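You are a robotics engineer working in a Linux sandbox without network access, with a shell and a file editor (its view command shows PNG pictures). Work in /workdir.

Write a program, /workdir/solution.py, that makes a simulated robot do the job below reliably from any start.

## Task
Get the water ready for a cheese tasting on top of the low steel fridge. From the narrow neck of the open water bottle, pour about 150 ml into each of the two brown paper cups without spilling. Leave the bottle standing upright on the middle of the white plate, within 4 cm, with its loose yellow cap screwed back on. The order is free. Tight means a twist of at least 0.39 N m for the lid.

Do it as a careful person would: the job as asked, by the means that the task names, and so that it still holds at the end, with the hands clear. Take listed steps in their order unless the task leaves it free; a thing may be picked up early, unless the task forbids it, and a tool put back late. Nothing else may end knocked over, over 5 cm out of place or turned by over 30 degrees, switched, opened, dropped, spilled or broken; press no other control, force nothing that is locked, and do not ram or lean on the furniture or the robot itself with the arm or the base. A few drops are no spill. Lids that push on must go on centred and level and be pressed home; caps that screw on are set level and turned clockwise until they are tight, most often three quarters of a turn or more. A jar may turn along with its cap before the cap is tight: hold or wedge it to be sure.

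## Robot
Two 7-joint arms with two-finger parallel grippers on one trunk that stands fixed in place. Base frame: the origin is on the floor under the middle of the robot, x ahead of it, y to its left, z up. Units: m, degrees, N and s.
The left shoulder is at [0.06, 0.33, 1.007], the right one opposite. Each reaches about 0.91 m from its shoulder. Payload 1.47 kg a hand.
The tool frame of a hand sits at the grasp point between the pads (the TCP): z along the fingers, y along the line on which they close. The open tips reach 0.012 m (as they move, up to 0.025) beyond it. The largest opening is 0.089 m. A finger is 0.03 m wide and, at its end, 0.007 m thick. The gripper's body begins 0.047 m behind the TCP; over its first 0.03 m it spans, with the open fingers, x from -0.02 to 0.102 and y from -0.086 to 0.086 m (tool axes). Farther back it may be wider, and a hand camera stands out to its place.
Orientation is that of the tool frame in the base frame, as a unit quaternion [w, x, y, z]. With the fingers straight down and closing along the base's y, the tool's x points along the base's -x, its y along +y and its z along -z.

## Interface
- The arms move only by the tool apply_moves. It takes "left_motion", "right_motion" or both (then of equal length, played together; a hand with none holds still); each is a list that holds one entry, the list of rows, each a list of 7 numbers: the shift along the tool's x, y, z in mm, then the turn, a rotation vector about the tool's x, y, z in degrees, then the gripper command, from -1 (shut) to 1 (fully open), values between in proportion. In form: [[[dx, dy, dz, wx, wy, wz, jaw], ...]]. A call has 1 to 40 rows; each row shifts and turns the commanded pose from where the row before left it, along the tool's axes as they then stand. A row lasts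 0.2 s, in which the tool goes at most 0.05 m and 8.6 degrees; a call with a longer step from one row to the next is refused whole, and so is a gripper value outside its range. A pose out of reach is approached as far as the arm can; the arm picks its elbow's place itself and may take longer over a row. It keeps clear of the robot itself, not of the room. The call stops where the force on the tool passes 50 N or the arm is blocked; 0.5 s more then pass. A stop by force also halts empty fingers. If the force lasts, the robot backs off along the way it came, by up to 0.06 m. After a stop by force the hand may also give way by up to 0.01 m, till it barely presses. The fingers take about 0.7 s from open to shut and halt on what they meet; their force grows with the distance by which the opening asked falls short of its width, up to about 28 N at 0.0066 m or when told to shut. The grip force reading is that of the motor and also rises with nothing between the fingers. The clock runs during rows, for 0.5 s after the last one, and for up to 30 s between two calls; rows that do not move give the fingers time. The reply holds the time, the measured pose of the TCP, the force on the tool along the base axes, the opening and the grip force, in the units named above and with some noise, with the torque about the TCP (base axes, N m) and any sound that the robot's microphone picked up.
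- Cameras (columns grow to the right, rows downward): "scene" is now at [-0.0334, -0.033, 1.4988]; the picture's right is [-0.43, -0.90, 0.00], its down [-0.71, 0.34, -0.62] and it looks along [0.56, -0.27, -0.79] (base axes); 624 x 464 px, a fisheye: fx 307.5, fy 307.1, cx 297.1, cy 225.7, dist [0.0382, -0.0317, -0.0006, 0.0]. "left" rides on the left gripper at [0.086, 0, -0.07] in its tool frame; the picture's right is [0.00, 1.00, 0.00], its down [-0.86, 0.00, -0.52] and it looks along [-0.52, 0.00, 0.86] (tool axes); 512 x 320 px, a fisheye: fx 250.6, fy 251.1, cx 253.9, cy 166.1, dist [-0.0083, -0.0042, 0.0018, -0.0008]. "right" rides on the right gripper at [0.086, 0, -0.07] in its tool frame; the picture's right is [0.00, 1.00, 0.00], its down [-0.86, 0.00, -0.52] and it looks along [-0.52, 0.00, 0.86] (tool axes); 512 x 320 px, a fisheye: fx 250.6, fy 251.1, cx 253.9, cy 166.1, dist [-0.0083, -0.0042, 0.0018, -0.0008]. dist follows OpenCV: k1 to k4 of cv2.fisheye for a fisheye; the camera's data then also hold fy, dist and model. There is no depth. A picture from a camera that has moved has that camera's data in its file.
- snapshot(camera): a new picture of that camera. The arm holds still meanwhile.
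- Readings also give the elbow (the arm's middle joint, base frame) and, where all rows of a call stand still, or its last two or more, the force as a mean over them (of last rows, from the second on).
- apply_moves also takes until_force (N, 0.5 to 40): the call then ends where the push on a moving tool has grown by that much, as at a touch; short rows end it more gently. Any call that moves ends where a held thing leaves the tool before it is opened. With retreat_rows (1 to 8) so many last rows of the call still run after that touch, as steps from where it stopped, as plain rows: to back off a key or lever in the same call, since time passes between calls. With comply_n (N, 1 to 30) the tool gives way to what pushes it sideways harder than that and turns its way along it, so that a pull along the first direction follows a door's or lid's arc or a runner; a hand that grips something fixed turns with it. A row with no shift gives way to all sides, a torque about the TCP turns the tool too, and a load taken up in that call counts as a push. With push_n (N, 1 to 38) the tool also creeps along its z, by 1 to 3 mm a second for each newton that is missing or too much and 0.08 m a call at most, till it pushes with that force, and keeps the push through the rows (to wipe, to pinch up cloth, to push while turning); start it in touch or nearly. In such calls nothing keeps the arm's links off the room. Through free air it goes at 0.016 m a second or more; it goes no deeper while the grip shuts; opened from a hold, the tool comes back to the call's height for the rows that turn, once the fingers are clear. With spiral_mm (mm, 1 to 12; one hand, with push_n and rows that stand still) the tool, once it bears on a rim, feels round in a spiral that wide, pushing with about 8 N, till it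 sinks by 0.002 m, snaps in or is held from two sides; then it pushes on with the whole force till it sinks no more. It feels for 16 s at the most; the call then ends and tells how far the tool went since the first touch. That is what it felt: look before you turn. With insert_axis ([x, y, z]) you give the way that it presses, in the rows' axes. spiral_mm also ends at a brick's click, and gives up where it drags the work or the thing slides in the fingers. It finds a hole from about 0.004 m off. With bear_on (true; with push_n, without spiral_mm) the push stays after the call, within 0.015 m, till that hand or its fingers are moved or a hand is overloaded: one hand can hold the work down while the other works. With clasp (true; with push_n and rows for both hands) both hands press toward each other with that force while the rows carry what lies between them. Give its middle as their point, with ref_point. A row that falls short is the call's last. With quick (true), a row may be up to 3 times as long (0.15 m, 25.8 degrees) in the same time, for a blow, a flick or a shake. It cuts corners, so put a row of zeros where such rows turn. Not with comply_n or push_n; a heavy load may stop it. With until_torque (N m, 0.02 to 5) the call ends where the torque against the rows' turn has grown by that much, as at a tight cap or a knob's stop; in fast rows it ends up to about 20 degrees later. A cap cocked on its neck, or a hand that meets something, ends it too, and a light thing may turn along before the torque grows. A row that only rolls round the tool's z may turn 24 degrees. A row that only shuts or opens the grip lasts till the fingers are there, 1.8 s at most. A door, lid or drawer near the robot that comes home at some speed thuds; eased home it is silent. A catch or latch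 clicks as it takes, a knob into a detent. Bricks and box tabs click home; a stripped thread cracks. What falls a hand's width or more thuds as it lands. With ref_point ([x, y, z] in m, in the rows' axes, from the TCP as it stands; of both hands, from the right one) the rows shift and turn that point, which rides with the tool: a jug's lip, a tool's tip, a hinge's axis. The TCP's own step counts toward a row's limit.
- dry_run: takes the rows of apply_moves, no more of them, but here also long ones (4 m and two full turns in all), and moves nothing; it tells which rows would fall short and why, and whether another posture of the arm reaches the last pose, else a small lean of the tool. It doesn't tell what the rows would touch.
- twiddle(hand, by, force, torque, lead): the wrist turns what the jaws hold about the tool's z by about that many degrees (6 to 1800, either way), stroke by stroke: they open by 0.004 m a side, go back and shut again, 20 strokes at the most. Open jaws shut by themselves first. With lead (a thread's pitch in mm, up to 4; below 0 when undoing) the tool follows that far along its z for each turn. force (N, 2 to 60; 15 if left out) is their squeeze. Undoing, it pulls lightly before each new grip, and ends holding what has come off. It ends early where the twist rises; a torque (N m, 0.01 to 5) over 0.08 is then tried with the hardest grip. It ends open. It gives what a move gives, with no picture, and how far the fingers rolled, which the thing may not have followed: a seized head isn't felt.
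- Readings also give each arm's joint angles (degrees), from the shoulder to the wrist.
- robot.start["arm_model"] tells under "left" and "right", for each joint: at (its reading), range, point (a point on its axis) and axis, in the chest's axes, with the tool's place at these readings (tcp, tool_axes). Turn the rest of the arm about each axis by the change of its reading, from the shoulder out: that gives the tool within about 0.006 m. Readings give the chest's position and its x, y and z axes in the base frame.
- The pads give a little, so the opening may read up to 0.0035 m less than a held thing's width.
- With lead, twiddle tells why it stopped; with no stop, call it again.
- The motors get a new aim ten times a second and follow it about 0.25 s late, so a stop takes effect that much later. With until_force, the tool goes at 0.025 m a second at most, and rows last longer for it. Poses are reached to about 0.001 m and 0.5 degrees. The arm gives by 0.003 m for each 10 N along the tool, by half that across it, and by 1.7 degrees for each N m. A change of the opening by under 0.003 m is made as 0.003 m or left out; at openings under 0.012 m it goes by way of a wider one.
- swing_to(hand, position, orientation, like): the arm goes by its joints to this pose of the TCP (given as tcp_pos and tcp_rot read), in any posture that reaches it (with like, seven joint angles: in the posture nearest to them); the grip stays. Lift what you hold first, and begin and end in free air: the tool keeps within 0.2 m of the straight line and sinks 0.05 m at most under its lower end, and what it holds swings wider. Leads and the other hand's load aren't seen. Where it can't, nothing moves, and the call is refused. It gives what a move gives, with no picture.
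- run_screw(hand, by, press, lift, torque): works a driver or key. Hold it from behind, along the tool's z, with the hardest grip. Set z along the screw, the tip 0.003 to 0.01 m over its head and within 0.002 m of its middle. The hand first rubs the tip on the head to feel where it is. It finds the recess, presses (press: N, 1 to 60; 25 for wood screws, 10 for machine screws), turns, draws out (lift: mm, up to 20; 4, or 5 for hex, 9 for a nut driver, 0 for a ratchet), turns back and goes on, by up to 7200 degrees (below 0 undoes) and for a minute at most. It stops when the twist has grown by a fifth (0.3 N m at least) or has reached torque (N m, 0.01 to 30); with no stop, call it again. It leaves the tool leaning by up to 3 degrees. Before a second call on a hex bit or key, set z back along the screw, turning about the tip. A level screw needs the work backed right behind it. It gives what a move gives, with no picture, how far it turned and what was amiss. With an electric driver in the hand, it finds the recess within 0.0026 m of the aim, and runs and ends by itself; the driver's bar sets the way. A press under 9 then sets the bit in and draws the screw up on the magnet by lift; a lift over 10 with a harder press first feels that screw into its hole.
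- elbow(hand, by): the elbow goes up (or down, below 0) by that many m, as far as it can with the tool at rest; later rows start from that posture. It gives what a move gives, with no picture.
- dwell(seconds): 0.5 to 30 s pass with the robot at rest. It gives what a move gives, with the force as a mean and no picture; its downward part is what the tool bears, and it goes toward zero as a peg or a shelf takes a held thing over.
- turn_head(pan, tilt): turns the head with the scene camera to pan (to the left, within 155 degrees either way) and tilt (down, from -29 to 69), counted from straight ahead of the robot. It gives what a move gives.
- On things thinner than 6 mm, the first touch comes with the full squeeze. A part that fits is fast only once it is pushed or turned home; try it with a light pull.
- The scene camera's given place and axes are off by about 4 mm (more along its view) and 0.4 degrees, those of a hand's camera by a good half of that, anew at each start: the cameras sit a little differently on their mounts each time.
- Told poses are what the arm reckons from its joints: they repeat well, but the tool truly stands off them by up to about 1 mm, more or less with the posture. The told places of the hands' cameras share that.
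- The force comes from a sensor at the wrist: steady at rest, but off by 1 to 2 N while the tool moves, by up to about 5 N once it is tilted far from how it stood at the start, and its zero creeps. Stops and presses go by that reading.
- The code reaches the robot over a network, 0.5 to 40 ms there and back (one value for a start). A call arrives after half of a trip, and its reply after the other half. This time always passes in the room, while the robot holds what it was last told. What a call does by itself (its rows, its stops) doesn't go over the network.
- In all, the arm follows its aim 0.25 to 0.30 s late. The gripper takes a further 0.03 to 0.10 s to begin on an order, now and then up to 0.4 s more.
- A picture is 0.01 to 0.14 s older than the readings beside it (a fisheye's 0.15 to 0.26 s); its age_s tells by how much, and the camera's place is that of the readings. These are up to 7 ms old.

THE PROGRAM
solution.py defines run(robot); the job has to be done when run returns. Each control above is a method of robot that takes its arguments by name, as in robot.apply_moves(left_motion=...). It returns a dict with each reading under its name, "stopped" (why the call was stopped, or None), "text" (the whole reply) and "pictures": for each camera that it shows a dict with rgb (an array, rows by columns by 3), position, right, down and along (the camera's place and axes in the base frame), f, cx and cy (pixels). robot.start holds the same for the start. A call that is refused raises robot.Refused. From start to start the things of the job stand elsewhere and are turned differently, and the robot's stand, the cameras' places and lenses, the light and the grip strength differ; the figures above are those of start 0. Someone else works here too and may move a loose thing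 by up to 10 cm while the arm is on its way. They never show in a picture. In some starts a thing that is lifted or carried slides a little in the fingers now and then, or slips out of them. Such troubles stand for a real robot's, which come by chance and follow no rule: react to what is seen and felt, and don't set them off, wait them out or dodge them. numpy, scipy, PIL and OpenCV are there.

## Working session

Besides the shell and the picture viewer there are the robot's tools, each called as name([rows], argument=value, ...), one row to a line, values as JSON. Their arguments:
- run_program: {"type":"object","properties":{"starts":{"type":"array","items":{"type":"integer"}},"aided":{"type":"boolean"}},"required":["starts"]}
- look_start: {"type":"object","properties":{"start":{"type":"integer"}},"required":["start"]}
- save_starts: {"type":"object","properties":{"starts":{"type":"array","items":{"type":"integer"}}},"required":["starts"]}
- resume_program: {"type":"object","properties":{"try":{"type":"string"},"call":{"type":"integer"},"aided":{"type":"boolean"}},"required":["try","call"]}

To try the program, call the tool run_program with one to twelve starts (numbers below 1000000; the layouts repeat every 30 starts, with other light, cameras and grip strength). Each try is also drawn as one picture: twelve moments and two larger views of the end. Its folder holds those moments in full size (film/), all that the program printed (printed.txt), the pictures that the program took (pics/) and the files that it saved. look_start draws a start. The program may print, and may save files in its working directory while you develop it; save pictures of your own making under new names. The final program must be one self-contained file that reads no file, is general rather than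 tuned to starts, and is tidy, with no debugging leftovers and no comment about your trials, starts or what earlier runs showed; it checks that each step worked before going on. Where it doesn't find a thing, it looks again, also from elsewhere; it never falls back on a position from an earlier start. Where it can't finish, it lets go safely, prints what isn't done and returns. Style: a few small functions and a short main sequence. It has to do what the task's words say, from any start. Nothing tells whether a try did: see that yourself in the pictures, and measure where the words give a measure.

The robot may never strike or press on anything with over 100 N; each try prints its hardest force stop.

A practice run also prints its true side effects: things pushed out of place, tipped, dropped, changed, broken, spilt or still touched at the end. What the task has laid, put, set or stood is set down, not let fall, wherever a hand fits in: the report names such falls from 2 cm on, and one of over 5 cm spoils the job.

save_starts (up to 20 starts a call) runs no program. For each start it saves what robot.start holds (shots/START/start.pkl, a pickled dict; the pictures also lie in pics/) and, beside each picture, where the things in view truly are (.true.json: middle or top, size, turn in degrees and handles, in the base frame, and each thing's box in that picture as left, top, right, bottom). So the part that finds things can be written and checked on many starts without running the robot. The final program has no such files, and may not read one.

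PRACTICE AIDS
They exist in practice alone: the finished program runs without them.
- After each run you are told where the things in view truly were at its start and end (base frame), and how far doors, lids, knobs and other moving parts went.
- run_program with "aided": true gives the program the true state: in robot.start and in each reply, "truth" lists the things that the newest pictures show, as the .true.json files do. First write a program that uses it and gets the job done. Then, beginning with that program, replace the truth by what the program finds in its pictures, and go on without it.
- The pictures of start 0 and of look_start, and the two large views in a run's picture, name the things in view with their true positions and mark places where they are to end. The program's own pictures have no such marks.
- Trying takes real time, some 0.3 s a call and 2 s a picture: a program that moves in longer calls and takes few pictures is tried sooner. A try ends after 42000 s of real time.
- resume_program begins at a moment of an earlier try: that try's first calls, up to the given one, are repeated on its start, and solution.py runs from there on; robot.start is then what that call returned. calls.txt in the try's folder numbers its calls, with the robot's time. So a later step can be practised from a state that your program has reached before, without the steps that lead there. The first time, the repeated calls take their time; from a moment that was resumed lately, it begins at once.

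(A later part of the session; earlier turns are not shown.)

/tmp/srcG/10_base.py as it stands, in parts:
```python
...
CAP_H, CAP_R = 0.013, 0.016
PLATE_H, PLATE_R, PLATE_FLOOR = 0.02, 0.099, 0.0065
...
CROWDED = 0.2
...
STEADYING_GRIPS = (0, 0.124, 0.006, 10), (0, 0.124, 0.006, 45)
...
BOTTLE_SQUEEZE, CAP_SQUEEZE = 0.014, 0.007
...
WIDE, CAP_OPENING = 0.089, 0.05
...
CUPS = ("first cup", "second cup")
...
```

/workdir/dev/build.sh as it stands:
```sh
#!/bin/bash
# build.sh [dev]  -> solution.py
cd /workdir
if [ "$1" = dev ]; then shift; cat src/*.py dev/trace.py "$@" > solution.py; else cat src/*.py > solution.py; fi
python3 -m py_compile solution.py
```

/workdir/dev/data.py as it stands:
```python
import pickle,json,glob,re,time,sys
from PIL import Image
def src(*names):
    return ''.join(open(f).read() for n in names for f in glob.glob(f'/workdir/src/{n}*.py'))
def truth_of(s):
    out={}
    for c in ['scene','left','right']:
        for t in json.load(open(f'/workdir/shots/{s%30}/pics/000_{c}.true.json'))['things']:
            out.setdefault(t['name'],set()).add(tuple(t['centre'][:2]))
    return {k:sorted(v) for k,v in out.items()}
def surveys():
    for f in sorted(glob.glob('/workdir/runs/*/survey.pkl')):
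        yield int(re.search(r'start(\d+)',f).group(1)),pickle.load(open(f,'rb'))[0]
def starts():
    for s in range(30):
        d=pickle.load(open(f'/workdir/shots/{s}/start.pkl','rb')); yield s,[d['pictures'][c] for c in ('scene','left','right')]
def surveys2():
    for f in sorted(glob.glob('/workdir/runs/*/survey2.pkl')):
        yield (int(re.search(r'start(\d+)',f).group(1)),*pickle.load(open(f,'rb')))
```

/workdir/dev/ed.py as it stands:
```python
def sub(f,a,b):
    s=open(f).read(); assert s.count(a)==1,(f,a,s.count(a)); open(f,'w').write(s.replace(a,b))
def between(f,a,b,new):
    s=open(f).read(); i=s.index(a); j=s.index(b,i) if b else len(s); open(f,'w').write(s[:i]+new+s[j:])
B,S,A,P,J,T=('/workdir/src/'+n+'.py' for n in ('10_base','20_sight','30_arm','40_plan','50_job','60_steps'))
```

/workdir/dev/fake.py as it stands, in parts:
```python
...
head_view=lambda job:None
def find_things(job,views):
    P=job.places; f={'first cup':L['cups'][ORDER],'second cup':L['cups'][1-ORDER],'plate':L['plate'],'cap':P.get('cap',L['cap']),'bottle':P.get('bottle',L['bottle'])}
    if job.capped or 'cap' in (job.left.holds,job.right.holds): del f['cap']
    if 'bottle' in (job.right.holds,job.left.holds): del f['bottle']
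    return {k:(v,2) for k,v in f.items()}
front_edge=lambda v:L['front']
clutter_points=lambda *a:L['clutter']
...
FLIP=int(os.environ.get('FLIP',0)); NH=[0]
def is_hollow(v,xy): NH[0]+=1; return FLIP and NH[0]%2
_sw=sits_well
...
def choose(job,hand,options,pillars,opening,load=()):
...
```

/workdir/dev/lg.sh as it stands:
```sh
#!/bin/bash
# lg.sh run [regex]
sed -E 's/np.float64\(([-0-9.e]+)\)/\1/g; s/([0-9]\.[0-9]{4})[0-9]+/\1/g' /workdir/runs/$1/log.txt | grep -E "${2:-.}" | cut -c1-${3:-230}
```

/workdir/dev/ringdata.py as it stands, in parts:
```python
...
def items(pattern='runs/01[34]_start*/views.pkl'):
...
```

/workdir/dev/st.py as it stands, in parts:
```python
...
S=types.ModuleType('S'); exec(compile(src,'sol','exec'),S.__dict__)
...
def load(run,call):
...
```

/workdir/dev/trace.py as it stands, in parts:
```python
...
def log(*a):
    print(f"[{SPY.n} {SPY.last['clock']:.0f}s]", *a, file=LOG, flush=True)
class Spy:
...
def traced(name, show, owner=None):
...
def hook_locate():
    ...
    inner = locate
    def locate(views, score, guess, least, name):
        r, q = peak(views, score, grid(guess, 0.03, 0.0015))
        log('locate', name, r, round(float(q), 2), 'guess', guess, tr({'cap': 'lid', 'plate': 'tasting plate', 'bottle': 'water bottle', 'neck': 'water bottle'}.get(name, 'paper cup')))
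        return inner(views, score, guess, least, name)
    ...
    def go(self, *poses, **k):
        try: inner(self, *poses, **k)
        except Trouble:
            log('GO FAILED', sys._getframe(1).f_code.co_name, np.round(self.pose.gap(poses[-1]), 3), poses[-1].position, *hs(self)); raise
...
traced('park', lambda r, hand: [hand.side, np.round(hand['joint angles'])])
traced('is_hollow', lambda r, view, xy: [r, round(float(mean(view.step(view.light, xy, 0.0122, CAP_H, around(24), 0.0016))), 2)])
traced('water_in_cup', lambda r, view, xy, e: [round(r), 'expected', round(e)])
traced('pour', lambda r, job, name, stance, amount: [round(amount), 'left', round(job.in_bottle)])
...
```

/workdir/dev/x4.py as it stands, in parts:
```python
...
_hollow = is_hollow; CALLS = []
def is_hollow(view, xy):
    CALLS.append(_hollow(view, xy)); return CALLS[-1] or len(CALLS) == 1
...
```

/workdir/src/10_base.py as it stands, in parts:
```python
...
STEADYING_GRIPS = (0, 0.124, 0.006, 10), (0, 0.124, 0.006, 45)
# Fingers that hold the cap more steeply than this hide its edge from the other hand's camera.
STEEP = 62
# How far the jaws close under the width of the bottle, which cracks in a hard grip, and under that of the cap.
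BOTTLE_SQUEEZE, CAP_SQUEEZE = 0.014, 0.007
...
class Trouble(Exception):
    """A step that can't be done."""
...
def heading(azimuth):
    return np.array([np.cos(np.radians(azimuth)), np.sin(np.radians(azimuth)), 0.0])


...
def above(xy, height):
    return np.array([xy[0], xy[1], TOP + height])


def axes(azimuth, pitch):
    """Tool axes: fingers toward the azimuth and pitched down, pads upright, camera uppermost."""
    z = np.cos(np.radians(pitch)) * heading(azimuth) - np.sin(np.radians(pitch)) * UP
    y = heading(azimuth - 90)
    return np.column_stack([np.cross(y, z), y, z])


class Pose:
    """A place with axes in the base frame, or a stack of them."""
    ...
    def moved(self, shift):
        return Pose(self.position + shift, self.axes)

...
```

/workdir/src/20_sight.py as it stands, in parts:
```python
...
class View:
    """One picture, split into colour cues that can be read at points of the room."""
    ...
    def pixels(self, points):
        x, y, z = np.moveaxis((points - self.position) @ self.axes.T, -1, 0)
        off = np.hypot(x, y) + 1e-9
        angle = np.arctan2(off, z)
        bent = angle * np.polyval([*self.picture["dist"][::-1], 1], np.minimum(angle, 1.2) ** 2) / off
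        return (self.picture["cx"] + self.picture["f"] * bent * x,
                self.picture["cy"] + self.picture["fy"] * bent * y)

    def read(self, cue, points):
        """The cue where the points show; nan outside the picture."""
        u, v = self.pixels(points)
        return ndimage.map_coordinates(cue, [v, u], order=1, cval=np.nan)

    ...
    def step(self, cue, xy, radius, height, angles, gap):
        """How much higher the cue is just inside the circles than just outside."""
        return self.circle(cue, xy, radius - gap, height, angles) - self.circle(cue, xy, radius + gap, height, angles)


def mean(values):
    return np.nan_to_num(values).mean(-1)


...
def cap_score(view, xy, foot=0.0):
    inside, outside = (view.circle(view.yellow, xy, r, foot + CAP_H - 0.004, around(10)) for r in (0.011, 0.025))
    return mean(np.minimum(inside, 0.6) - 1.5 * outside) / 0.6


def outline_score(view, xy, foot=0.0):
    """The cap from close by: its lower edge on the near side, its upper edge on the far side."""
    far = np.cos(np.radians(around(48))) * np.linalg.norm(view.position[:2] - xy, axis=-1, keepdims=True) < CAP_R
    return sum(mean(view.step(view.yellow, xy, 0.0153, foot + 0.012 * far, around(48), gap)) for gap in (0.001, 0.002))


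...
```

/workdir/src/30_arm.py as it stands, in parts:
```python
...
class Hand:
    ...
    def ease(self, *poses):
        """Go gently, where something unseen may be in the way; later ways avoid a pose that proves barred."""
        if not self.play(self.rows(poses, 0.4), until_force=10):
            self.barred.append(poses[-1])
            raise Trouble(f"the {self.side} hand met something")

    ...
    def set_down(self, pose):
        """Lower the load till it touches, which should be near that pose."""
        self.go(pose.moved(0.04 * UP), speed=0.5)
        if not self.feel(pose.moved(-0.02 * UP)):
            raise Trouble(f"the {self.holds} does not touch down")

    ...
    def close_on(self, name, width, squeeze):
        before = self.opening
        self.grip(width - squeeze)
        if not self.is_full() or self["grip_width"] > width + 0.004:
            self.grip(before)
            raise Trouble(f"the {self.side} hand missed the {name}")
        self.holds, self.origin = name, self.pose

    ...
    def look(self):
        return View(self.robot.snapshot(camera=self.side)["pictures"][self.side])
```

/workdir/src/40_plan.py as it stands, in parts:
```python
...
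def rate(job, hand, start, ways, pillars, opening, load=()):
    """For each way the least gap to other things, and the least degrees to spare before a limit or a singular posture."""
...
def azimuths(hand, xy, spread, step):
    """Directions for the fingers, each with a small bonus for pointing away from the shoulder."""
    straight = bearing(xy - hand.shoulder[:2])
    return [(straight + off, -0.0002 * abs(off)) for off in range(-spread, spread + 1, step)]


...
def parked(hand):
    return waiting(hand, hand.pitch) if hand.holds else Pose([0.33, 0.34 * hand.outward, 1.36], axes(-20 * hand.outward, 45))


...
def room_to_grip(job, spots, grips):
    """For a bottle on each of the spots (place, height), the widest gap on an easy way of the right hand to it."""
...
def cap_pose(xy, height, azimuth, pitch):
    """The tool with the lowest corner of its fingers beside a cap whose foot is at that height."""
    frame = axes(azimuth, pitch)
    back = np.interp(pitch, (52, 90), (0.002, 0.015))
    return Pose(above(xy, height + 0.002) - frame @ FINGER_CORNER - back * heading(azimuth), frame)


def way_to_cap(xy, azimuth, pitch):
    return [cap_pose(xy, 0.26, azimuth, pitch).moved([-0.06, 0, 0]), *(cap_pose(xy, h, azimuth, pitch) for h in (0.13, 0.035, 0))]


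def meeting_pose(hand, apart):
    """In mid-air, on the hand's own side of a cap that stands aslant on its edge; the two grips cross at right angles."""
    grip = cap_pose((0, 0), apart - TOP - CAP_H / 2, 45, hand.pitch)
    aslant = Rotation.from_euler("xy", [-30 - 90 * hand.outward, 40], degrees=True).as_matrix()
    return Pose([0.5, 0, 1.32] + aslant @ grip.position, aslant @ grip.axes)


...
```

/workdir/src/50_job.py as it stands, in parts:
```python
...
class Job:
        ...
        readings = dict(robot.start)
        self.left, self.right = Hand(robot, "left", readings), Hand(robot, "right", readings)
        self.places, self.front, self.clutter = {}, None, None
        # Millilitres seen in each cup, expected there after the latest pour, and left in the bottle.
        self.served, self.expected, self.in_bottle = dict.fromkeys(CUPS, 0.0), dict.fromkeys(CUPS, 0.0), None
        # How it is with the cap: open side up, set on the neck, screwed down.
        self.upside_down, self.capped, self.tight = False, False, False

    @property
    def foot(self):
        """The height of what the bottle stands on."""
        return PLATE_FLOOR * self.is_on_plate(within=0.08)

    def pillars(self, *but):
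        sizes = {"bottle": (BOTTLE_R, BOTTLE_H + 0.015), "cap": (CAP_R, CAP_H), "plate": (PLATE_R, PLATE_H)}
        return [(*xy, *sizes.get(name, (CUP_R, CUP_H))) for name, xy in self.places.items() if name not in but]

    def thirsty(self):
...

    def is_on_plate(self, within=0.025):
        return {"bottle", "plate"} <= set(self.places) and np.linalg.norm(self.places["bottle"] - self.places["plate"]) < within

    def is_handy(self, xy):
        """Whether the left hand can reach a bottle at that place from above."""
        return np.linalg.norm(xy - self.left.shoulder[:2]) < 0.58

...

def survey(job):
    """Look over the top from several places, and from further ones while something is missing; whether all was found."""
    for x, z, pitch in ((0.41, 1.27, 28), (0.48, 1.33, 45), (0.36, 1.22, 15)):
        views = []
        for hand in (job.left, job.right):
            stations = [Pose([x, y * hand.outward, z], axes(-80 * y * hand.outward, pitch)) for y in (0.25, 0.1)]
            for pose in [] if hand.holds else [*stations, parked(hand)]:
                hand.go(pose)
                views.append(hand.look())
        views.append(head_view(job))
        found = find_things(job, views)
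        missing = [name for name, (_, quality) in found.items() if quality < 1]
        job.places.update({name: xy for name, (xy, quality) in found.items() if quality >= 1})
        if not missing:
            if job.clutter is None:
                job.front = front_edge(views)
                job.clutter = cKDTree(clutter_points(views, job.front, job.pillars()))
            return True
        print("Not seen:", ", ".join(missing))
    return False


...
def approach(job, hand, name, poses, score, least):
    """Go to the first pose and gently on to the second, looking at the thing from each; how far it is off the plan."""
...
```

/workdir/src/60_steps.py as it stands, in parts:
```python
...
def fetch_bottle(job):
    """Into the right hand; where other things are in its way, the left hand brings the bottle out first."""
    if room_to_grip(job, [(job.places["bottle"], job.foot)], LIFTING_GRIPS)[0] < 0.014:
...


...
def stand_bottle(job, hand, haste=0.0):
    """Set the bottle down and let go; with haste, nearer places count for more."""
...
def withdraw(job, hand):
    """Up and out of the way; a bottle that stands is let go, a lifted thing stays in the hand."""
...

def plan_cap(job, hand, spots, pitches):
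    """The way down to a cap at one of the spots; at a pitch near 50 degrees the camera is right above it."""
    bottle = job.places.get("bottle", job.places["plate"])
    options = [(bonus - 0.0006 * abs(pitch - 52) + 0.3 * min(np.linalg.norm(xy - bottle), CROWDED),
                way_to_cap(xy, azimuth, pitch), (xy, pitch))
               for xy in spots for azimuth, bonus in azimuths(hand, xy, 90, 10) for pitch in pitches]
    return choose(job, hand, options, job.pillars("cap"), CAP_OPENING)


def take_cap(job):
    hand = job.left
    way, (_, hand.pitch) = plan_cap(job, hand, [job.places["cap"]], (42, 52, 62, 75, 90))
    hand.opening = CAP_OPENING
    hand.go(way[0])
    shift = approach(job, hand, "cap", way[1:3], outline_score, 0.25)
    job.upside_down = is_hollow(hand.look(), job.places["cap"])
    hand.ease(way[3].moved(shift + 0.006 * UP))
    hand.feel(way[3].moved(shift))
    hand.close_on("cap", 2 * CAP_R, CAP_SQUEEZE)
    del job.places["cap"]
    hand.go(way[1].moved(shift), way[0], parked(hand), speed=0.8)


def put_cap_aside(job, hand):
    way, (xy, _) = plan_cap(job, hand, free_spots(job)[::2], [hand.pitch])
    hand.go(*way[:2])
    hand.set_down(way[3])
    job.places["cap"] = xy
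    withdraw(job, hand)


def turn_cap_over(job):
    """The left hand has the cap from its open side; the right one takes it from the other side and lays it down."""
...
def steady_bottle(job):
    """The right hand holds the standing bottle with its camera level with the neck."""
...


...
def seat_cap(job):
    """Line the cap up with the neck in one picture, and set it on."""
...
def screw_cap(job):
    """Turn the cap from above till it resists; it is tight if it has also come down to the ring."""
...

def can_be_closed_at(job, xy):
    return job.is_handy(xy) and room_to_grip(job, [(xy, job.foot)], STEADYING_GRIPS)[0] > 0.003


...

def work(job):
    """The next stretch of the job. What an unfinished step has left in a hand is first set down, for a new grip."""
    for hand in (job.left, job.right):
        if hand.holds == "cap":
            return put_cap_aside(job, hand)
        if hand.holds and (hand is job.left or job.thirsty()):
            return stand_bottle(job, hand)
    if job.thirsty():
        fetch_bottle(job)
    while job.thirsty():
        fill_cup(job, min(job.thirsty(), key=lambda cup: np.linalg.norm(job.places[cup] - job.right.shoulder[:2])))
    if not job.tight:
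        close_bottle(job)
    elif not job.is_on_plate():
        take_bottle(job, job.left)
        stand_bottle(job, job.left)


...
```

View /workdir/view/b.png

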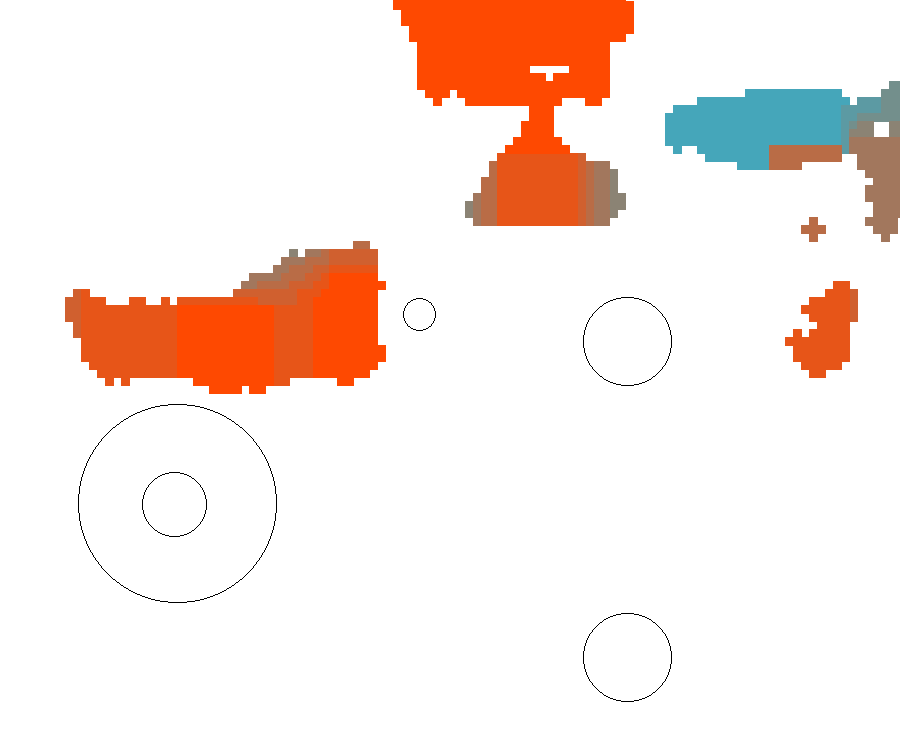

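```bash
cd /workdir; cat > /tmp/w/s5.py <<'EOF'
import sys; sys.path.insert(0,'/workdir/dev')
from st import *
LAY=pickle.load(open('/workdir/dev/layouts.pkl','rb'))
job,V=load('023_start17',103); rng=np.random.default_rng(int(sys.argv[1])); res=[]; import time; t0=time.time()
while time.time()-t0<480:
    n=rng.integers(30); L=LAY[n]; job.front=L['front']; job.clutter=S.cKDTree(L['clutter'])
    job.places={'first cup':L['cups'][0],'second cup':L['cups'][1],'plate':L['plate'],'bottle':L['plate']}
    xy=L['cap']+[-0.02,0.02]+rng.normal(0,0.1,2)
    if xy[0]<job.front+0.015 or job.clutter.query(S.above(xy,0))[0]<0.016 or any(np.linalg.norm(xy-p[:2])<min(p[2],0.07 if p[2]>0.09 else 0.03)+0.016 for p in job.pillars()): continue
    pit=(34,42,52,62,75,90); r=[]
    for hand in (job.left,job.right):
        azs=[a for a,_ in S.azimuths(hand,xy,90,5)]
        g,sp=S.rate(job,hand,hand.home,[S.way_to_cap(xy,a,p) for a in azs for p in pit],job.pillars('cap'),0.05)
        g=np.where(sp>6,g,-1).reshape(len(azs),-1); r+= [g[::2,1:].max(), g.max()]
        if r[0]>0.012: r+=[1,1]; break
    res.append((n,*xy,*r))
pickle.dump(res,open(f'/tmp/w/s5_{sys.argv[1]}.pkl','wb'))
EOF
(for k in 1 2; do OMP_NUM_THREADS=1 python3 /tmp/w/s5.py $k & done; wait); python3 - <<'EOF'
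import pickle,numpy as np
R=np.array(pickle.load(open('/tmp/w/s5_1.pkl','rb'))+pickle.load(open('/tmp/w/s5_2.pkl','rb'))); print(len(R))
for t in (0.003,-0.005): print(t,'now',(R[:,3]>t).mean(),'finer',(R[:,4]>t).mean(),'+right',(R[:,[4,6]].max(1)>t).mean())
np.set_printoptions(precision=3,suppress=True); print(R[R[:,4]<0.003][:40])
EOF
```

```text
978
0.003 now 0.8261758691206544 finer 0.8517382413087935 +right 0.8946830265848671
-0.005 now 0.8793456032719836 finer 0.9049079754601227 +right 0.9355828220858896
[[25.     0.74   0.021 -0.004 -0.004 -0.029 -0.019]
 [ 3.     0.894  0.155 -0.033 -0.032 -1.    -1.   ]
 [20.     0.694  0.039 -0.004 -0.002  0.005  0.007]
 [20.     0.679  0.045  0.002  0.002 -0.01  -0.006]
 [ 5.     0.664  0.146 -0.007 -0.007 -0.007 -0.007]
 [27.     0.982  0.178 -1.    -1.    -1.    -1.   ]
 [11.     0.813  0.191 -0.023 -0.023 -1.    -1.   ]
 [25.     0.722  0.028 -0.005 -0.003 -0.028 -0.015]
 [16.     0.536  0.202 -0.002 -0.     0.002  0.005]
 [ 5.     0.684  0.065 -0.001 -0.001  0.005  0.005]
 [17.     0.702 -0.086  0.002  0.003  0.007  0.01 ]
 [ 2.     1.05   0.07  -1.    -1.    -1.    -1.   ]
 [27.     0.781  0.086 -0.011 -0.003  0.     0.   ]
 [ 8.     0.868  0.059 -0.024 -0.012 -1.     0.016]
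 [ 4.     0.518  0.229 -0.007 -0.007 -0.007 -0.005]
 [22.     0.511  0.209 -0.003 -0.003  0.005  0.006]
 [ 9.     0.744 -0.041 -0.011 -0.004 -0.031 -0.018]
 [ 1.     0.697  0.091 -0.001  0.001 -0.016 -0.015]
 [ 9.     0.884 -0.07  -1.    -1.     0.     0.   ]
 [ 5.     0.808 -0.06  -0.017 -0.017  0.016  0.016]
 [19.     0.572  0.199 -0.003 -0.002  0.005  0.009]
 [20.     0.908 -0.049 -1.    -1.    -1.     0.019]
 [ 5.     0.771  0.065 -0.015 -0.009 -0.006 -0.005]
 [ 4.     0.759 -0.017 -0.011 -0.006 -0.027 -0.021]
 [14.     0.844  0.319 -0.031 -0.031 -1.    -1.   ]
 [ 0.     0.742  0.227 -0.004  0.001 -1.     0.008]
 [17.     0.828  0.159 -0.022 -0.015 -1.    -1.   ]
 [ 7.     0.492 -0.058 -0.005 -0.005  0.006  0.01 ]
 [ 5.     0.635  0.166 -0.007 -0.007 -0.021 -0.018]
 [ 2.     0.909 -0.048 -1.    -1.    -1.    -0.012]
 [ 8.     0.615 -0.119 -0.006 -0.003  0.009  0.012]
 [ 8.     0.603  0.154  0.002  0.002  0.002  0.007]
 [ 6.     0.834  0.165 -0.013 -0.01  -1.    -1.   ]
 [ 5.     0.794 -0.039 -0.014 -0.014  0.02   0.02 ]
 [ 5.     0.749 -0.134 -0.026 -0.025  0.004  0.006]
 [ 5.     0.808  0.053 -0.03  -0.027 -0.009 -0.009]
 [20.     0.647  0.105 -0.004 -0.002 -0.018 -0.014]
 [ 1.     0.694  0.313 -0.021 -0.021 -1.    -1.   ]
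 [ 8.     0.817  0.143 -0.017 -0.014 -1.    -0.003]
 [ 6.     0.617  0.284 -0.012 -0.011 -0.012 -0.012]]
```

```bash
cd /workdir; python3 - <<'EOF'
import sys; sys.path.insert(0,'/workdir/dev')
from ed import *
sub(T,"for azimuth, bonus in azimuths(hand, xy, 90, 10) for pitch in pitches]","for azimuth, bonus in azimuths(hand, xy, 90, 5) for pitch in pitches]")
EOF
cat dev/x3.py; dev/build.sh dev dev/x3.py
```

```text
def hook_weigh():
    inner_down, inner_go = Hand.set_down, Hand.let_go
    def set_down(self, pose):
        if self.holds == 'bottle':
            self.go(pose.moved(0.04 * UP), speed=0.5)
            self.loaded = self.weight()
        inner_down(self, pose)
    def let_go(self):
        what = self.holds
        inner_go(self)
        if what == 'bottle' and getattr(self, 'loaded', None) is not None:
            log('WEIGHED ml left', round((self.loaded - self.weight() - 0.3) / 0.00981))
            self.loaded = None
    Hand.set_down, Hand.let_go = set_down, let_go
hook_weigh()
```

run_program(starts=[147,134])

```text
start 147: the program ran to its end; ended at 345 s after 193 calls; force stops 0; side effects: none; picture: runs/024_start147/film.png
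truly, at the start (base frame, m): water bottle middle [0.501, -0.085, 0.976], turned 43.0 degrees; paper cup middle [0.843, -0.182, 0.926], turned 93.0 degrees; paper cup middle [0.702, -0.107, 0.926], turned 54.0 degrees; tasting plate middle [0.539, 0.343, 0.88], turned -174.0 degrees
truly, at the end (base frame, m): water bottle middle [0.538, 0.34, 0.983], turned 68.0 degrees; paper cup middle [0.843, -0.182, 0.926], turned 93.0 degrees; paper cup middle [0.702, -0.107, 0.926], turned 54.0 degrees; tasting plate middle [0.539, 0.343, 0.88], turned -174.0 degrees
truly, parts that move: dial turns from 0 (shut) to 355 (open) degrees: 0 at the start, 0 to 0 on the way, 0 at the end; sandwich press switch turns from -7 (shut) to 7 (open) degrees: -7 at the start, -7 to -7 on the way, -7 at the end; right stock fridge door turns from 0 (shut) to 105 (open) degrees: 0 at the start, 0 to 0 on the way, 0 at the end; sandwich press lid turns from 0 (shut) to 100 (open) degrees: -0 at the start, -0 to -0 on the way, -0 at the end
Starting afresh: the left arm did not get to its place.
Starting afresh: the left arm did not get to its place.
Not seen: cap
Not seen: cap
Not seen: cap
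Not done: cap screwed on

start 134: the program ran to its end; ended at 296 s after 136 calls; force stops 0; side effects: none; picture: runs/024_start134/film.png
truly, at the start (base frame, m): water bottle middle [0.564, 0.118, 0.976], turned 122.0 degrees; paper cup middle [0.643, -0.275, 0.926], turned 171.0 degrees; paper cup middle [0.531, -0.26, 0.926], turned -2.0 degrees; tasting plate middle [0.511, 0.3, 0.88], turned 100.0 degrees
truly, at the end (base frame, m): water bottle middle [0.507, 0.298, 0.983], turned 96.0 degrees; paper cup middle [0.643, -0.275, 0.926], turned 171.0 degrees; paper cup middle [0.531, -0.26, 0.926], turned -2.0 degrees; tasting plate middle [0.511, 0.3, 0.88], turned 100.0 degrees; lid middle [0.507, 0.298, 1.086], turned -26.0 degrees
truly, parts that move: dial turns from 0 (shut) to 355 (open) degrees: 0 at the start, 0 to 0 on the way, 0 at the end; sandwich press lid turns from 0 (shut) to 100 (open) degrees: -0 at the start, -0 to -0 on the way, -0 at the end; sandwich press switch turns from -7 (shut) to 7 (open) degrees: -7 at the start, -7 to -7 on the way, -7 at the end; right stock fridge door turns from 0 (shut) to 105 (open) degrees: 0 at the start, 0 to 0 on the way, 0 at the end; top supply cabinet drawer slides from 0 (shut) to 445 (open) mm: 0 at the start, 0 to 0 on the way, 0 at the end; left stock fridge door turns from 0 (shut) to 105 (open) degrees: 0 at the start, 0 to 0 on the way, 0 at the end
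Done: 150 ml in the first cup, 160 ml in the second cup
```

```bash
cd /workdir; cp dev/final_020.py solution.py; dev/lg.sh 024_start147 'choose|FAILED|RAISED|stopped|locate cap|close_on|cap_height|hollow|let_go|heard|find_things|water_in|WEIGH|take_bottle|sits_well' 230 | head -70; dev/lg.sh 024_start134 'choose|water_in|WEIGH|take_bottle|cap_height' 150
```

```text
[21 27s] find_things {'first cup': ([0.85, -0.184], 1.85), 'second cup': ([0.708, -0.106], 1.92), 'plate': ([0.54, 0.34], 1.78), 'cap': ([0.715, 0.07], 2.8), 'bottle': ([0.505, -0.085], 2.65)}
[22 27s] choose right  10 az 20 gap 100 spare 30 from [  6. -51.  -9. 107.   9.  82. -21.]
[30 47s] close_on right [0.5022, -0.0836, 0.981] F [-0.6, -0.5, 0.2] w 0.0561 16.6 q [ 106.  -78.  -85.  151.   25.   -8. -103.]
[33 48s] sits_well right True take_bottle q 0.63 grasp 110 pitch 10.1 w 0.0561 16.6
[36 52s] sits_well right True keep_hold q 0.63 grasp 110 pitch 10.0 w 0.0561 16.6
[36 52s] take_bottle 382 right [0.5018, -0.0829, 1.1301] F [-0.5, -0.3, -3.9] w 0.0561 16.6 q [ 96. -59. -62. 143.  36.   4. -87.]
[37 52s] choose right  (59.0798, -85, 0) az 20 gap 93 spare 33 from [ 96. -59. -62. 143.  36.   4. -87.]
[39 66s] sits_well right True keep_hold q 0.63 grasp 110 pitch 10.3 w 0.0561 16.6
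[41 69s] sits_well right True keep_hold q 0.6 grasp 111 pitch 9.4 w 0.0561 15.9
[46 90s] water_in_cup 91 expected 105
[46 90s] sits_well right True keep_hold q 0.64 grasp 112 pitch 11.6 w 0.0556 16.0
[51 107s] water_in_cup 150 expected 150
[51 107s] sits_well right True keep_hold q 0.66 grasp 111 pitch 11.5 w 0.0561 16.3
[53 110s] sits_well right True keep_hold q 0.65 grasp 111 pitch 11.8 w 0.0556 16.5
[54 110s] choose right VIA (-39.5209, 85, 0.04) az 20 gap 16 spare 23 from [106. -53. -67. 134.  44. -13. -90.]
[56 127s] sits_well right True keep_hold q 0.67 grasp 111 pitch 11.8 w 0.0556 15.4
[58 130s] sits_well right True keep_hold q 0.64 grasp 111 pitch 11.8 w 0.0556 15.4
[60 133s] sits_well right True keep_hold q 0.68 grasp 111 pitch 11.5 w 0.0556 15.3
[65 154s] water_in_cup 128 expected 105
[65 154s] sits_well right True keep_hold q 0.68 grasp 112 pitch 11.5 w 0.0556 15.6
[69 167s] water_in_cup 131 expected 150
[69 167s] sits_well right True keep_hold q 0.68 grasp 112 pitch 11.6 w 0.0556 15.2
[73 180s] water_in_cup 158 expected 150
[73 180s] sits_well right True keep_hold q 0.69 grasp 112 pitch 11.8 w 0.0556 15.0
[75 182s] sits_well right True keep_hold q 0.71 grasp 114 pitch 14.1 w 0.0548 14.6
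[76 182s] choose right VIA (array([0.54, 0.34]), 0.0065, 84.3912) az 84 gap 72 spare 26 from [-98. -76.  84. 104.  46.  16.  30.]
[78 197s] sits_well right True stand_bottle q 0.71 grasp 114 pitch 11.5 w 0.0548 15.1
[85 206s] apply_moves ["stopped in row 20 (right hand): the force on the tool changed by as much as was asked; the commanded pose now lies on the row's line, as far along as the tool got"]
[86 207s] let_go right [0.5388, 0.3397, 0.9923] F [-0.2, -0.5, 0.3] w 0.0888 0.1 q [  45.   48.    6.   70.  105.   35. -121.] [] []
[87 209s] WEIGHED ml left 69
[91 215s] choose left  (array([0.715, 0.07 ]), 52) az 23 gap 25 spare 35 from [  4. -50.  -9. 107.  10.  82. -22.]
[94 220s] locate cap [0.709  0.0745] 0.66 guess [0.715 0.07 ] []
[96 225s] locate cap [0.709  0.0715] 0.85 guess [0.715 0.07 ] []
[97 225s] is_hollow False 0.05
[100 230s] close_on left [0.7041, 0.0696, 0.9005] F [-0.5, -0.2, -0.4] w 0.0315 16.4 q [ -3.  43.  45.  88. -76.  58.  95.]
[101 232s] apply_moves ['stopped in row 5 (left hand): the held thing left the tool; the commanded pose is now the measured one']
[101 232s] GO FAILED take_cap [ 0.479 43.405] [0.53 0.34 1.36] left [0.7038, 0.0694, 1.0051] F [-0.3, 0.0, -0.3] w 0.0248 0.0 q [ -4.  37.  50.  82. -68.  66.  84.]
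[101 232s] take_cap RAISED Trouble('the left arm did not get to its place')
[102 232s] let_go left [0.7038, 0.0693, 1.0053] F [-0.3, 0.1, -0.6] w 0.0496 0.1 q [ -4.  37.  50.  82. -68.  66.  84.] [] []
[120 250s] find_things {'first cup': ([0.85, -0.182], 1.91), 'second cup': ([0.708, -0.106], 2.02), 'plate': ([0.548, 0.348], 1.63), 'cap': ([0.73, 0.08], 2.66), 'bottle': ([0.54, 0.34], 2.17)}
[121 250s] choose left  (array([0.73, 0.08]), 42) az 45 gap 23 spare 38 from [  0. -51.  -8. 107.  13.  82. -24.]
[124 257s] locate cap [0.724 0.08 ] 0.64 guess [0.73 0.08] []
[126 262s] locate cap [0.724  0.0815] 0.84 guess [0.73 0.08] []
[127 262s] is_hollow False 0.03
[129 265s] apply_moves ["stopped in row 4 (left hand): the force on the tool changed by as much as was asked; the commanded pose now lies on the row's line, as far along as the tool got"]
[130 267s] close_on left [0.7177, 0.0739, 0.9038] F [-0.8, 0.5, -0.8] w 0.0313 16.7 q [-108.  -66.  114.   77.   13.   49.   73.]
[132 272s] choose right  0 az 20 gap 45 spare 31 from [  5. -51.  -9. 107.   9.  81. -21.]
[139 289s] close_on right [0.5369, 0.3334, 1.0003] F [-0.5, -0.6, 0.6] w 0.0561 16.8 q [  56.   44.   -9.   79.  140.   44. -141.]
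[141 289s] choose left  None az -49 gap 32 spare 58 from [-20. -21.   6.  92.  28.  68. -34.]
[142 291s] apply_moves ['heard: thud', 'stopped in row 7 (left hand): the held thing left the tool; the commanded pose is now the measured one']
[142 291s] GO FAILED seat_cap [0.044 5.964] [0.4971 0.3859 1.164 ] left [0.5047, 0.3749, 1.2057] F [-0.3, -0.2, 0.4] w 0.0244 0.0 q [-15. -23.  -8. 116.  43.  70. -75.]
[142 291s] seat_cap RAISED Trouble('the left arm did not get to its place')
[143 292s] let_go left [0.5045, 0.3749, 1.2058] F [-0.1, -0.3, 0.6] w 0.0496 0.1 q [-15. -23.  -8. 116.  43.  70. -75.] [] []
[147 296s] let_go right [0.5369, 0.3334, 1.0002] F [-0.6, -0.5, 0.4] w 0.0888 0.1 q [  56.   44.   -9.   79.  140.   44. -141.] [] []
[163 313s] find_things {'first cup': ([0.848, -0.182], 1.83), 'second cup': ([0.708, -0.106], 1.98), 'plate': ([0.54, 0.34], 1.61), 'cap': ([0.875, 0.02], 0.34), 'bottle': ([0.54, 0.34], 2.07)}
[176 327s] find_things {'first cup': ([0.848, -0.182], 1.9), 'second cup': ([0.708, -0.106], 1.82), 'plate': ([0.548, 0.348], 1.61), 'cap': ([0.88, 0.02], 0.36), 'bottle': ([0.545, 0.34], 1.7)}
[189 341s] find_things {'first cup': ([0.85, -0.184], 1.8), 'second cup': ([0.708, -0.106], 2.13), 'plate': ([0.548, 0.348], 1.54), 'cap': ([0.57, 0.39], 0.37), 'bottle': ([0.545, 0.34], 1.96)}
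[22 27s] choose right  10 az 20 gap 64 spare 30 from [ -7. -49.  -7. 106.  18.  84. -29.]
[33 49s] sits_well right True take_bottle q 0.61 grasp 109 pitch 10.1 w 0.0561 16.9
[36 52s] take_bottle 377 right [0.5631, 0.1203, 1.1301] F [0.7, 1.4, -0.5] w 0.0561 16.3 q [  64.   12.  -35.  106.  108.   48. -116.]
[37 52s] choose right  (73.6013, -85, 0) az 20 gap 83 spare 33 from [  64.   12.  -35.  106.  108.   48. -116.]
[46 91s] water_in_cup 104 expected 105
[50 106s] water_in_cup 150 expected 150
[53 108s] choose right  (10.6334, 70, 0) az 20 gap 22 spare 18 from [  29.  -50.  -47.  149.   52.   57. -102.]
[62 146s] water_in_cup 99 expected 105
[67 162s] water_in_cup 160 expected 150
[70 164s] choose right VIA (array([0.508, 0.3  ]), 0.0065, 54.5829) az 55 gap 55 spare 18 from [ 72. -54. -66. 144.  26. -19. -72.]
[81 188s] WEIGHED ml left 70
[84 194s] choose left  (array([0.71, 0.07]), 52) az -22 gap 63 spare 45 from [ 19. -53. -12. 107.  -1.  81. -13.]
[95 214s] choose right  0 az 20 gap 44 spare 30 from [ -6. -50.  -7. 107.  17.  83. -28.]
[104 231s] choose left  None az -44 gap 29 spare 53 from [ 11. -14. -16.  80.  12.  79. -24.]
[109 238s] cap_height 7.6 []
[110 238s] cap_height 7.6 []
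[116 273s] cap_height 4.2 []
```

View /workdir/runs/024_start147/film.png

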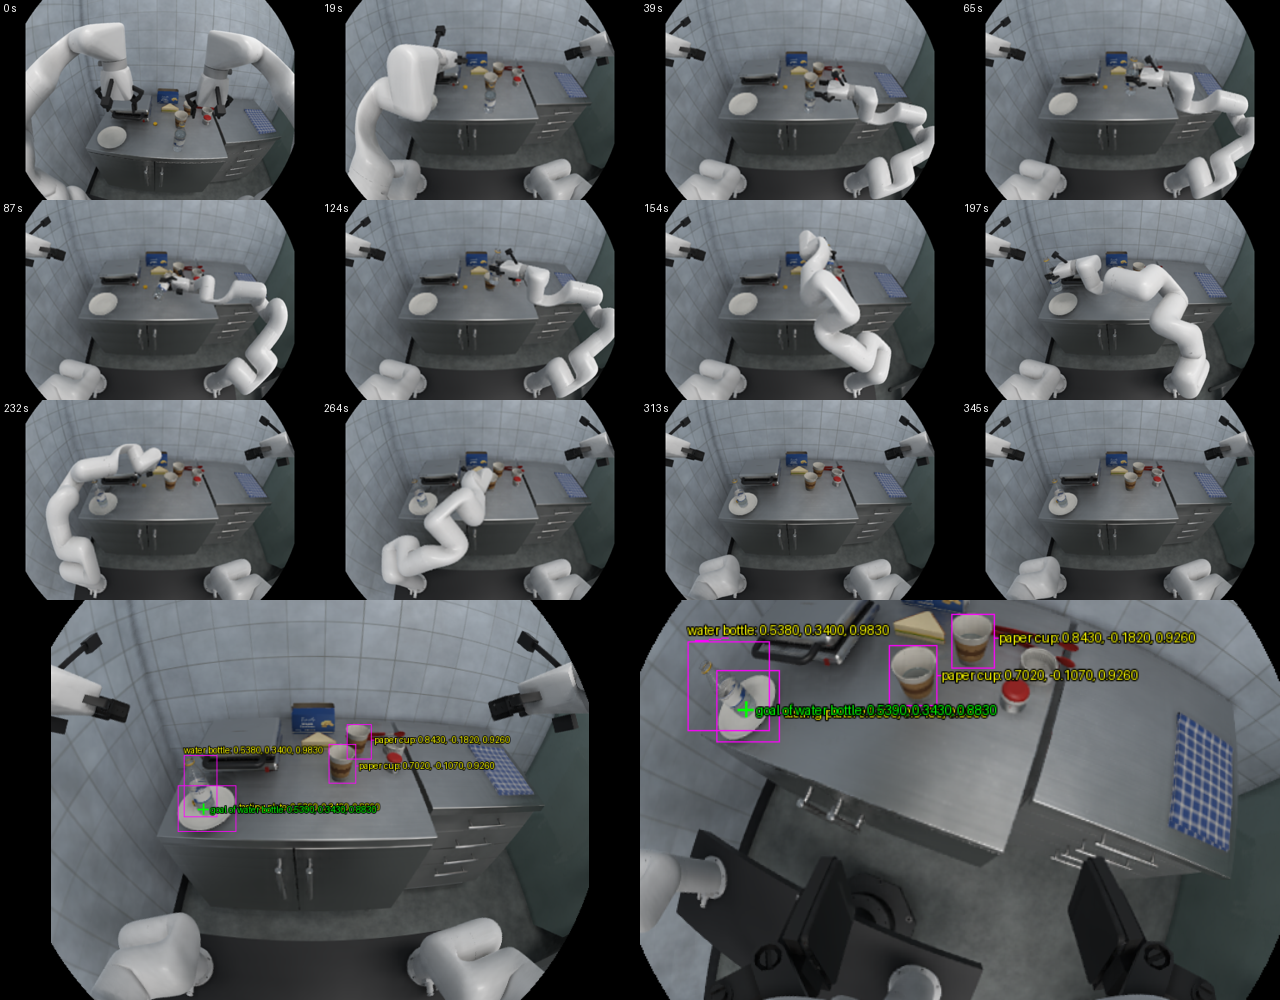

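```bash
cd /workdir; cat > /tmp/w/z1.py <<'EOF'
import sys; sys.path.insert(0,'/workdir/dev')
from st import *
V=[v for v in pickle.load(open('/workdir/runs/024_start147/views.pkl','rb')) if v[0]>148]
W=Image.new('RGB',(7*220,3*220))
for i,v in enumerate(V[:21]):
    view=S.View(v[3]); u,w=view.pixels(np.array([0.56,0.37,0.9])); im=Image.fromarray(v[3]['rgb']).crop((int(u)-44,int(w)-44,int(u)+44,int(w)+44)).resize((220,220),Image.BICUBIC)
    ImageDraw.Draw(im).text((3,3),f'{v[0]} {v[1]} {S.cap_score(view,np.array([0.57,0.39])):.2f}',fill='red'); W.paste(im,(i%7*220,i//7*220))
W.save('/workdir/view/a.png')
EOF
python3 /tmp/w/z1.py
```

```text
(no output)
```

View /workdir/view/a.png

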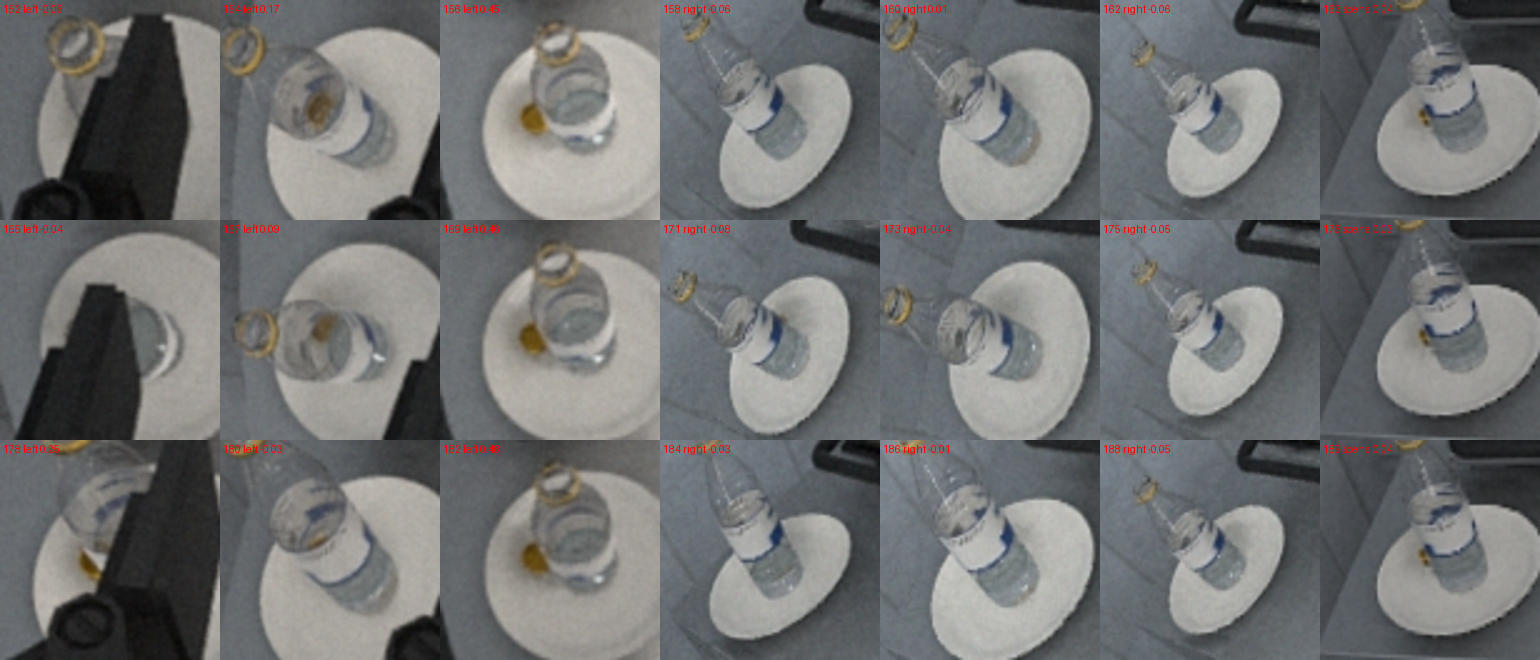

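```bash
cd /workdir; for r in runs/01[89]* runs/02[1-4]*; do [ -f $r/log.txt ] || continue; dev/lg.sh $(basename $r) 'choose left  \(array|feel (True|False) left|close_on left' 200 | awk -v r=$(basename $r) '/choose/{c=$0} /feel/{f=$0} /close_on left.* w 0.03/{print r, substr(c,index(c,"]), ")+4,12), "|", substr(f,index(f,"feel"),95)}'; done | grep -E "True|  ?42\)| 62\)"; sed -n '126,131p' runs/024_start147/calls.txt | cut -c1-250
```

```text
021_start137 42) az 34 ga | feel False left [0.7116, 0.1329, 0.899] F [-0.1, 0.1, -0.5] w 0.05 0.1 q [-104.  -59.  114.   9
021_start143 42) az 49 ga | feel False left [0.6976, 0.0625, 0.9] F [-0.2, 0.1, -0.3] w 0.0502 0.1 q [-107.  -65.  116.   7
024_start147 42) az 45 ga | feel True left [0.7166, 0.0734, 0.9034] F [-1.9, -0.8, -1.7] w 0.0496 0.2 q [-108.  -66.  114. 
126 262.0 s snapshot
127 262.1 s snapshot
128 264.0 s apply_moves
129 265.3 s apply_moves
130 266.8 s apply_moves
131 271.8 s apply_moves
```

```bash
cd /workdir; cat > /tmp/w/e7.py <<'EOF'
import sys; sys.path.insert(0,'/workdir/dev')
from ed import *
sub(A,"until_force=10)","until_force=7)")
sub(B,'''# Fingers that hold the cap more steeply than this hide its edge from the other hand's camera.
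STEEP = 62
''','''# Pitches for taking the cap; steep fingers hide its edge from the other hand's camera.
CAP_PITCHES, STEEP = (42, 52, 62, 75, 90), 70
''')
sub(S,'''def is_hollow(view, xy):''','''def is_hollow(view, xy, foot):''')
sub(S,'''xy, 0.0122, CAP_H, around''','''xy, 0.0122, foot + CAP_H, around''')
sub(S,"def outline_score(view, xy, foot=0.0):","def outline_score(view, xy, foot):")
between(P,'def way_to_cap','def meeting_pose','''def way_to_cap(xy, foot, azimuth, pitch):
    descent = [cap_pose(xy, foot + height, azimuth, pitch) for height in (0.13, 0.035, 0)]
    return [cap_pose(xy, 0.26, azimuth, pitch).moved([-0.06, 0, 0]), *descent]


''')
between(J,'''    @property
    def foot(self):''','    def pillars','''    def foot(self, name="bottle"):
        """The height of what the thing stands on."""
        return PLATE_FLOOR * self.is_on_plate(name, within=0.08)

''')
between(J,'    def is_on_plate','    def is_handy','''    def is_on_plate(self, name="bottle", within=0.025):
        return {name, "plate"} <= set(self.places) and np.linalg.norm(self.places[name] - self.places["plate"]) < within

''')
import re
for f in (P,J,T):
    s=open(f).read(); open(f,'w').write(re.sub(r'job\.foot\b(?!\()','job.foot()',s))
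between(J,'def survey(job):','def locate','''def look_round(job, x, z, pitch):
    """Views of the top from the head and from each free hand."""
    views = []
    for hand in (job.left, job.right):
        stations = [Pose([x, y * hand.outward, z], axes(-80 * y * hand.outward, pitch)) for y in (0.25, 0.1)]
        for pose in [] if hand.holds else [*stations, parked(hand)]:
            hand.go(pose)
            views.append(hand.look())
    return views + [head_view(job)]


def survey(job):
    """Find the things, looking again from elsewhere while one is missing; whether the work can go on."""
    job.places.pop("cap", None)
    for station in (0.41, 1.27, 28), (0.48, 1.33, 45), (0.36, 1.22, 15):
        views = look_round(job, *station)
        found = find_things(job, views)
        missing = [name for name, (_, quality) in found.items() if quality < 1]
        job.places.update({name: xy for name, (xy, quality) in found.items() if quality >= 1})
        if not missing:
            break
        print("Not seen:", ", ".join(missing))
    if job.clutter is None:
        job.front = front_edge(views)
        job.clutter = cKDTree(clutter_points(views, job.front, job.pillars()))
    # A standing bottle may hide the cap.
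    return not missing or missing == ["cap"] and not job.right.holds


''')
between(T,'def plan_cap(','def put_cap_aside','''def plan_cap(job, hand, spots, pitches):
    """The way down to a cap at one of the spots; at a pitch near 50 degrees the camera is right above it."""
    bottle, foot = job.places.get("bottle", job.places["plate"]), job.foot("cap")
    options = [(bonus - 0.0006 * abs(pitch - 52) + 0.3 * min(np.linalg.norm(xy - bottle), CROWDED),
                way_to_cap(xy, foot, azimuth, pitch), (xy, pitch))
               for xy in spots for azimuth, bonus in azimuths(hand, xy, 90, 5) for pitch in pitches]
    return choose(job, hand, options, job.pillars("cap", "plate") if foot else job.pillars("cap"), CAP_OPENING)


def take_cap(job):
    hand, foot = job.left, job.foot("cap")
    way, (_, hand.pitch) = plan_cap(job, hand, [job.places["cap"]], CAP_PITCHES)
    hand.opening = CAP_OPENING
    hand.go(way[0])
    shift = approach(job, hand, "cap", way[1:3], partial(outline_score, foot=foot), 0.25)
    job.upside_down = is_hollow(hand.look(), job.places["cap"], foot)
    hand.ease(way[3].moved(shift))
    hand.close_on("cap", 2 * CAP_R, CAP_SQUEEZE)
    del job.places["cap"]
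    hand.go(way[1].moved(shift), way[0], parked(hand), speed=0.8)


''')
between(T,'def can_be_closed_at','def work(job)','''def is_badly_placed(job):
    """Whether the standing bottle can't be closed where it is, hides the cap, or bars the way to it."""
    xy = job.places["bottle"]
    if not job.is_handy(xy) or room_to_grip(job, [(xy, job.foot())], STEADYING_GRIPS)[0] < 0.003:
        return True
    if "cap" not in job.places:
        return not job.capped
    try:
        plan_cap(job, job.left, [job.places["cap"]], CAP_PITCHES)
    except Trouble:
        return np.linalg.norm(job.places["cap"] - xy) < CROWDED
    return False


def close_bottle(job):
    if not job.right.holds and is_badly_placed(job):
        fetch_bottle(job)
    if not job.capped and "cap" not in job.places:
        raise Trouble("the cap has not been found yet")
    if job.right.holds and not job.capped and job.is_on_plate("cap", within=CROWDED):
        withdraw(job, job.right)
        take_cap(job)
    if job.right.holds:
        stand_bottle(job, job.right)
    if "cap" in job.places:
        take_cap(job)
    if job.upside_down:
        turn_cap_over(job)
    elif job.left.holds and job.left.pitch > STEEP:
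        put_cap_aside(job, job.left)
    else:
        steady_bottle(job)
        if not job.capped:
            seat_cap(job)
        screw_cap(job)


''')
tr='/workdir/dev/trace.py'
sub(tr,"lambda r, view, xy: [r, round(float(mean(view.step(view.light, xy, 0.0122, CAP_H,","lambda r, view, xy, foot: [r, round(float(mean(view.step(view.light, xy, 0.0122, foot + CAP_H,")
sub(tr,"traced('water_in_cup'","traced('is_badly_placed', lambda r, job: [r])\ntraced('water_in_cup'")
sub('/workdir/dev/fake.py',"def is_hollow(v,xy):","def is_hollow(v,xy,foot):")
EOF
python3 /tmp/w/e7.py
cat > dev/x5.py <<'EOF'
# recovery test without pouring: first lay the cap on the plate, beside where the bottle will stand, then forget it
_work = work; DONE = []
def work(job):
    if DONE: return _work(job)
    DONE.append(1); job.served = dict.fromkeys(CUPS, 150.0)
    k = int(round(abs(job.places['plate'][1]) * 1e3)) // 8
    fetch_bottle(job); withdraw(job, job.right); take_cap(job)
    xy = job.places['plate'] + 0.057 * heading((60, 20, 110, 200)[k % 4])[:2]; log('LAY', xy, (60, 20, 110, 200)[k % 4])
    job.places['cap'] = xy
    way, _ = plan_cap(job, job.left, [xy], [job.left.pitch]); del job.places['cap']
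    job.left.go(*way[:2]); job.left.set_down(way[3]); job.places['cap'] = xy; withdraw(job, job.left)
    del job.places['cap']; stand_bottle(job, job.right)
EOF
dev/build.sh dev dev/x5.py
```

```text
(no output)
```

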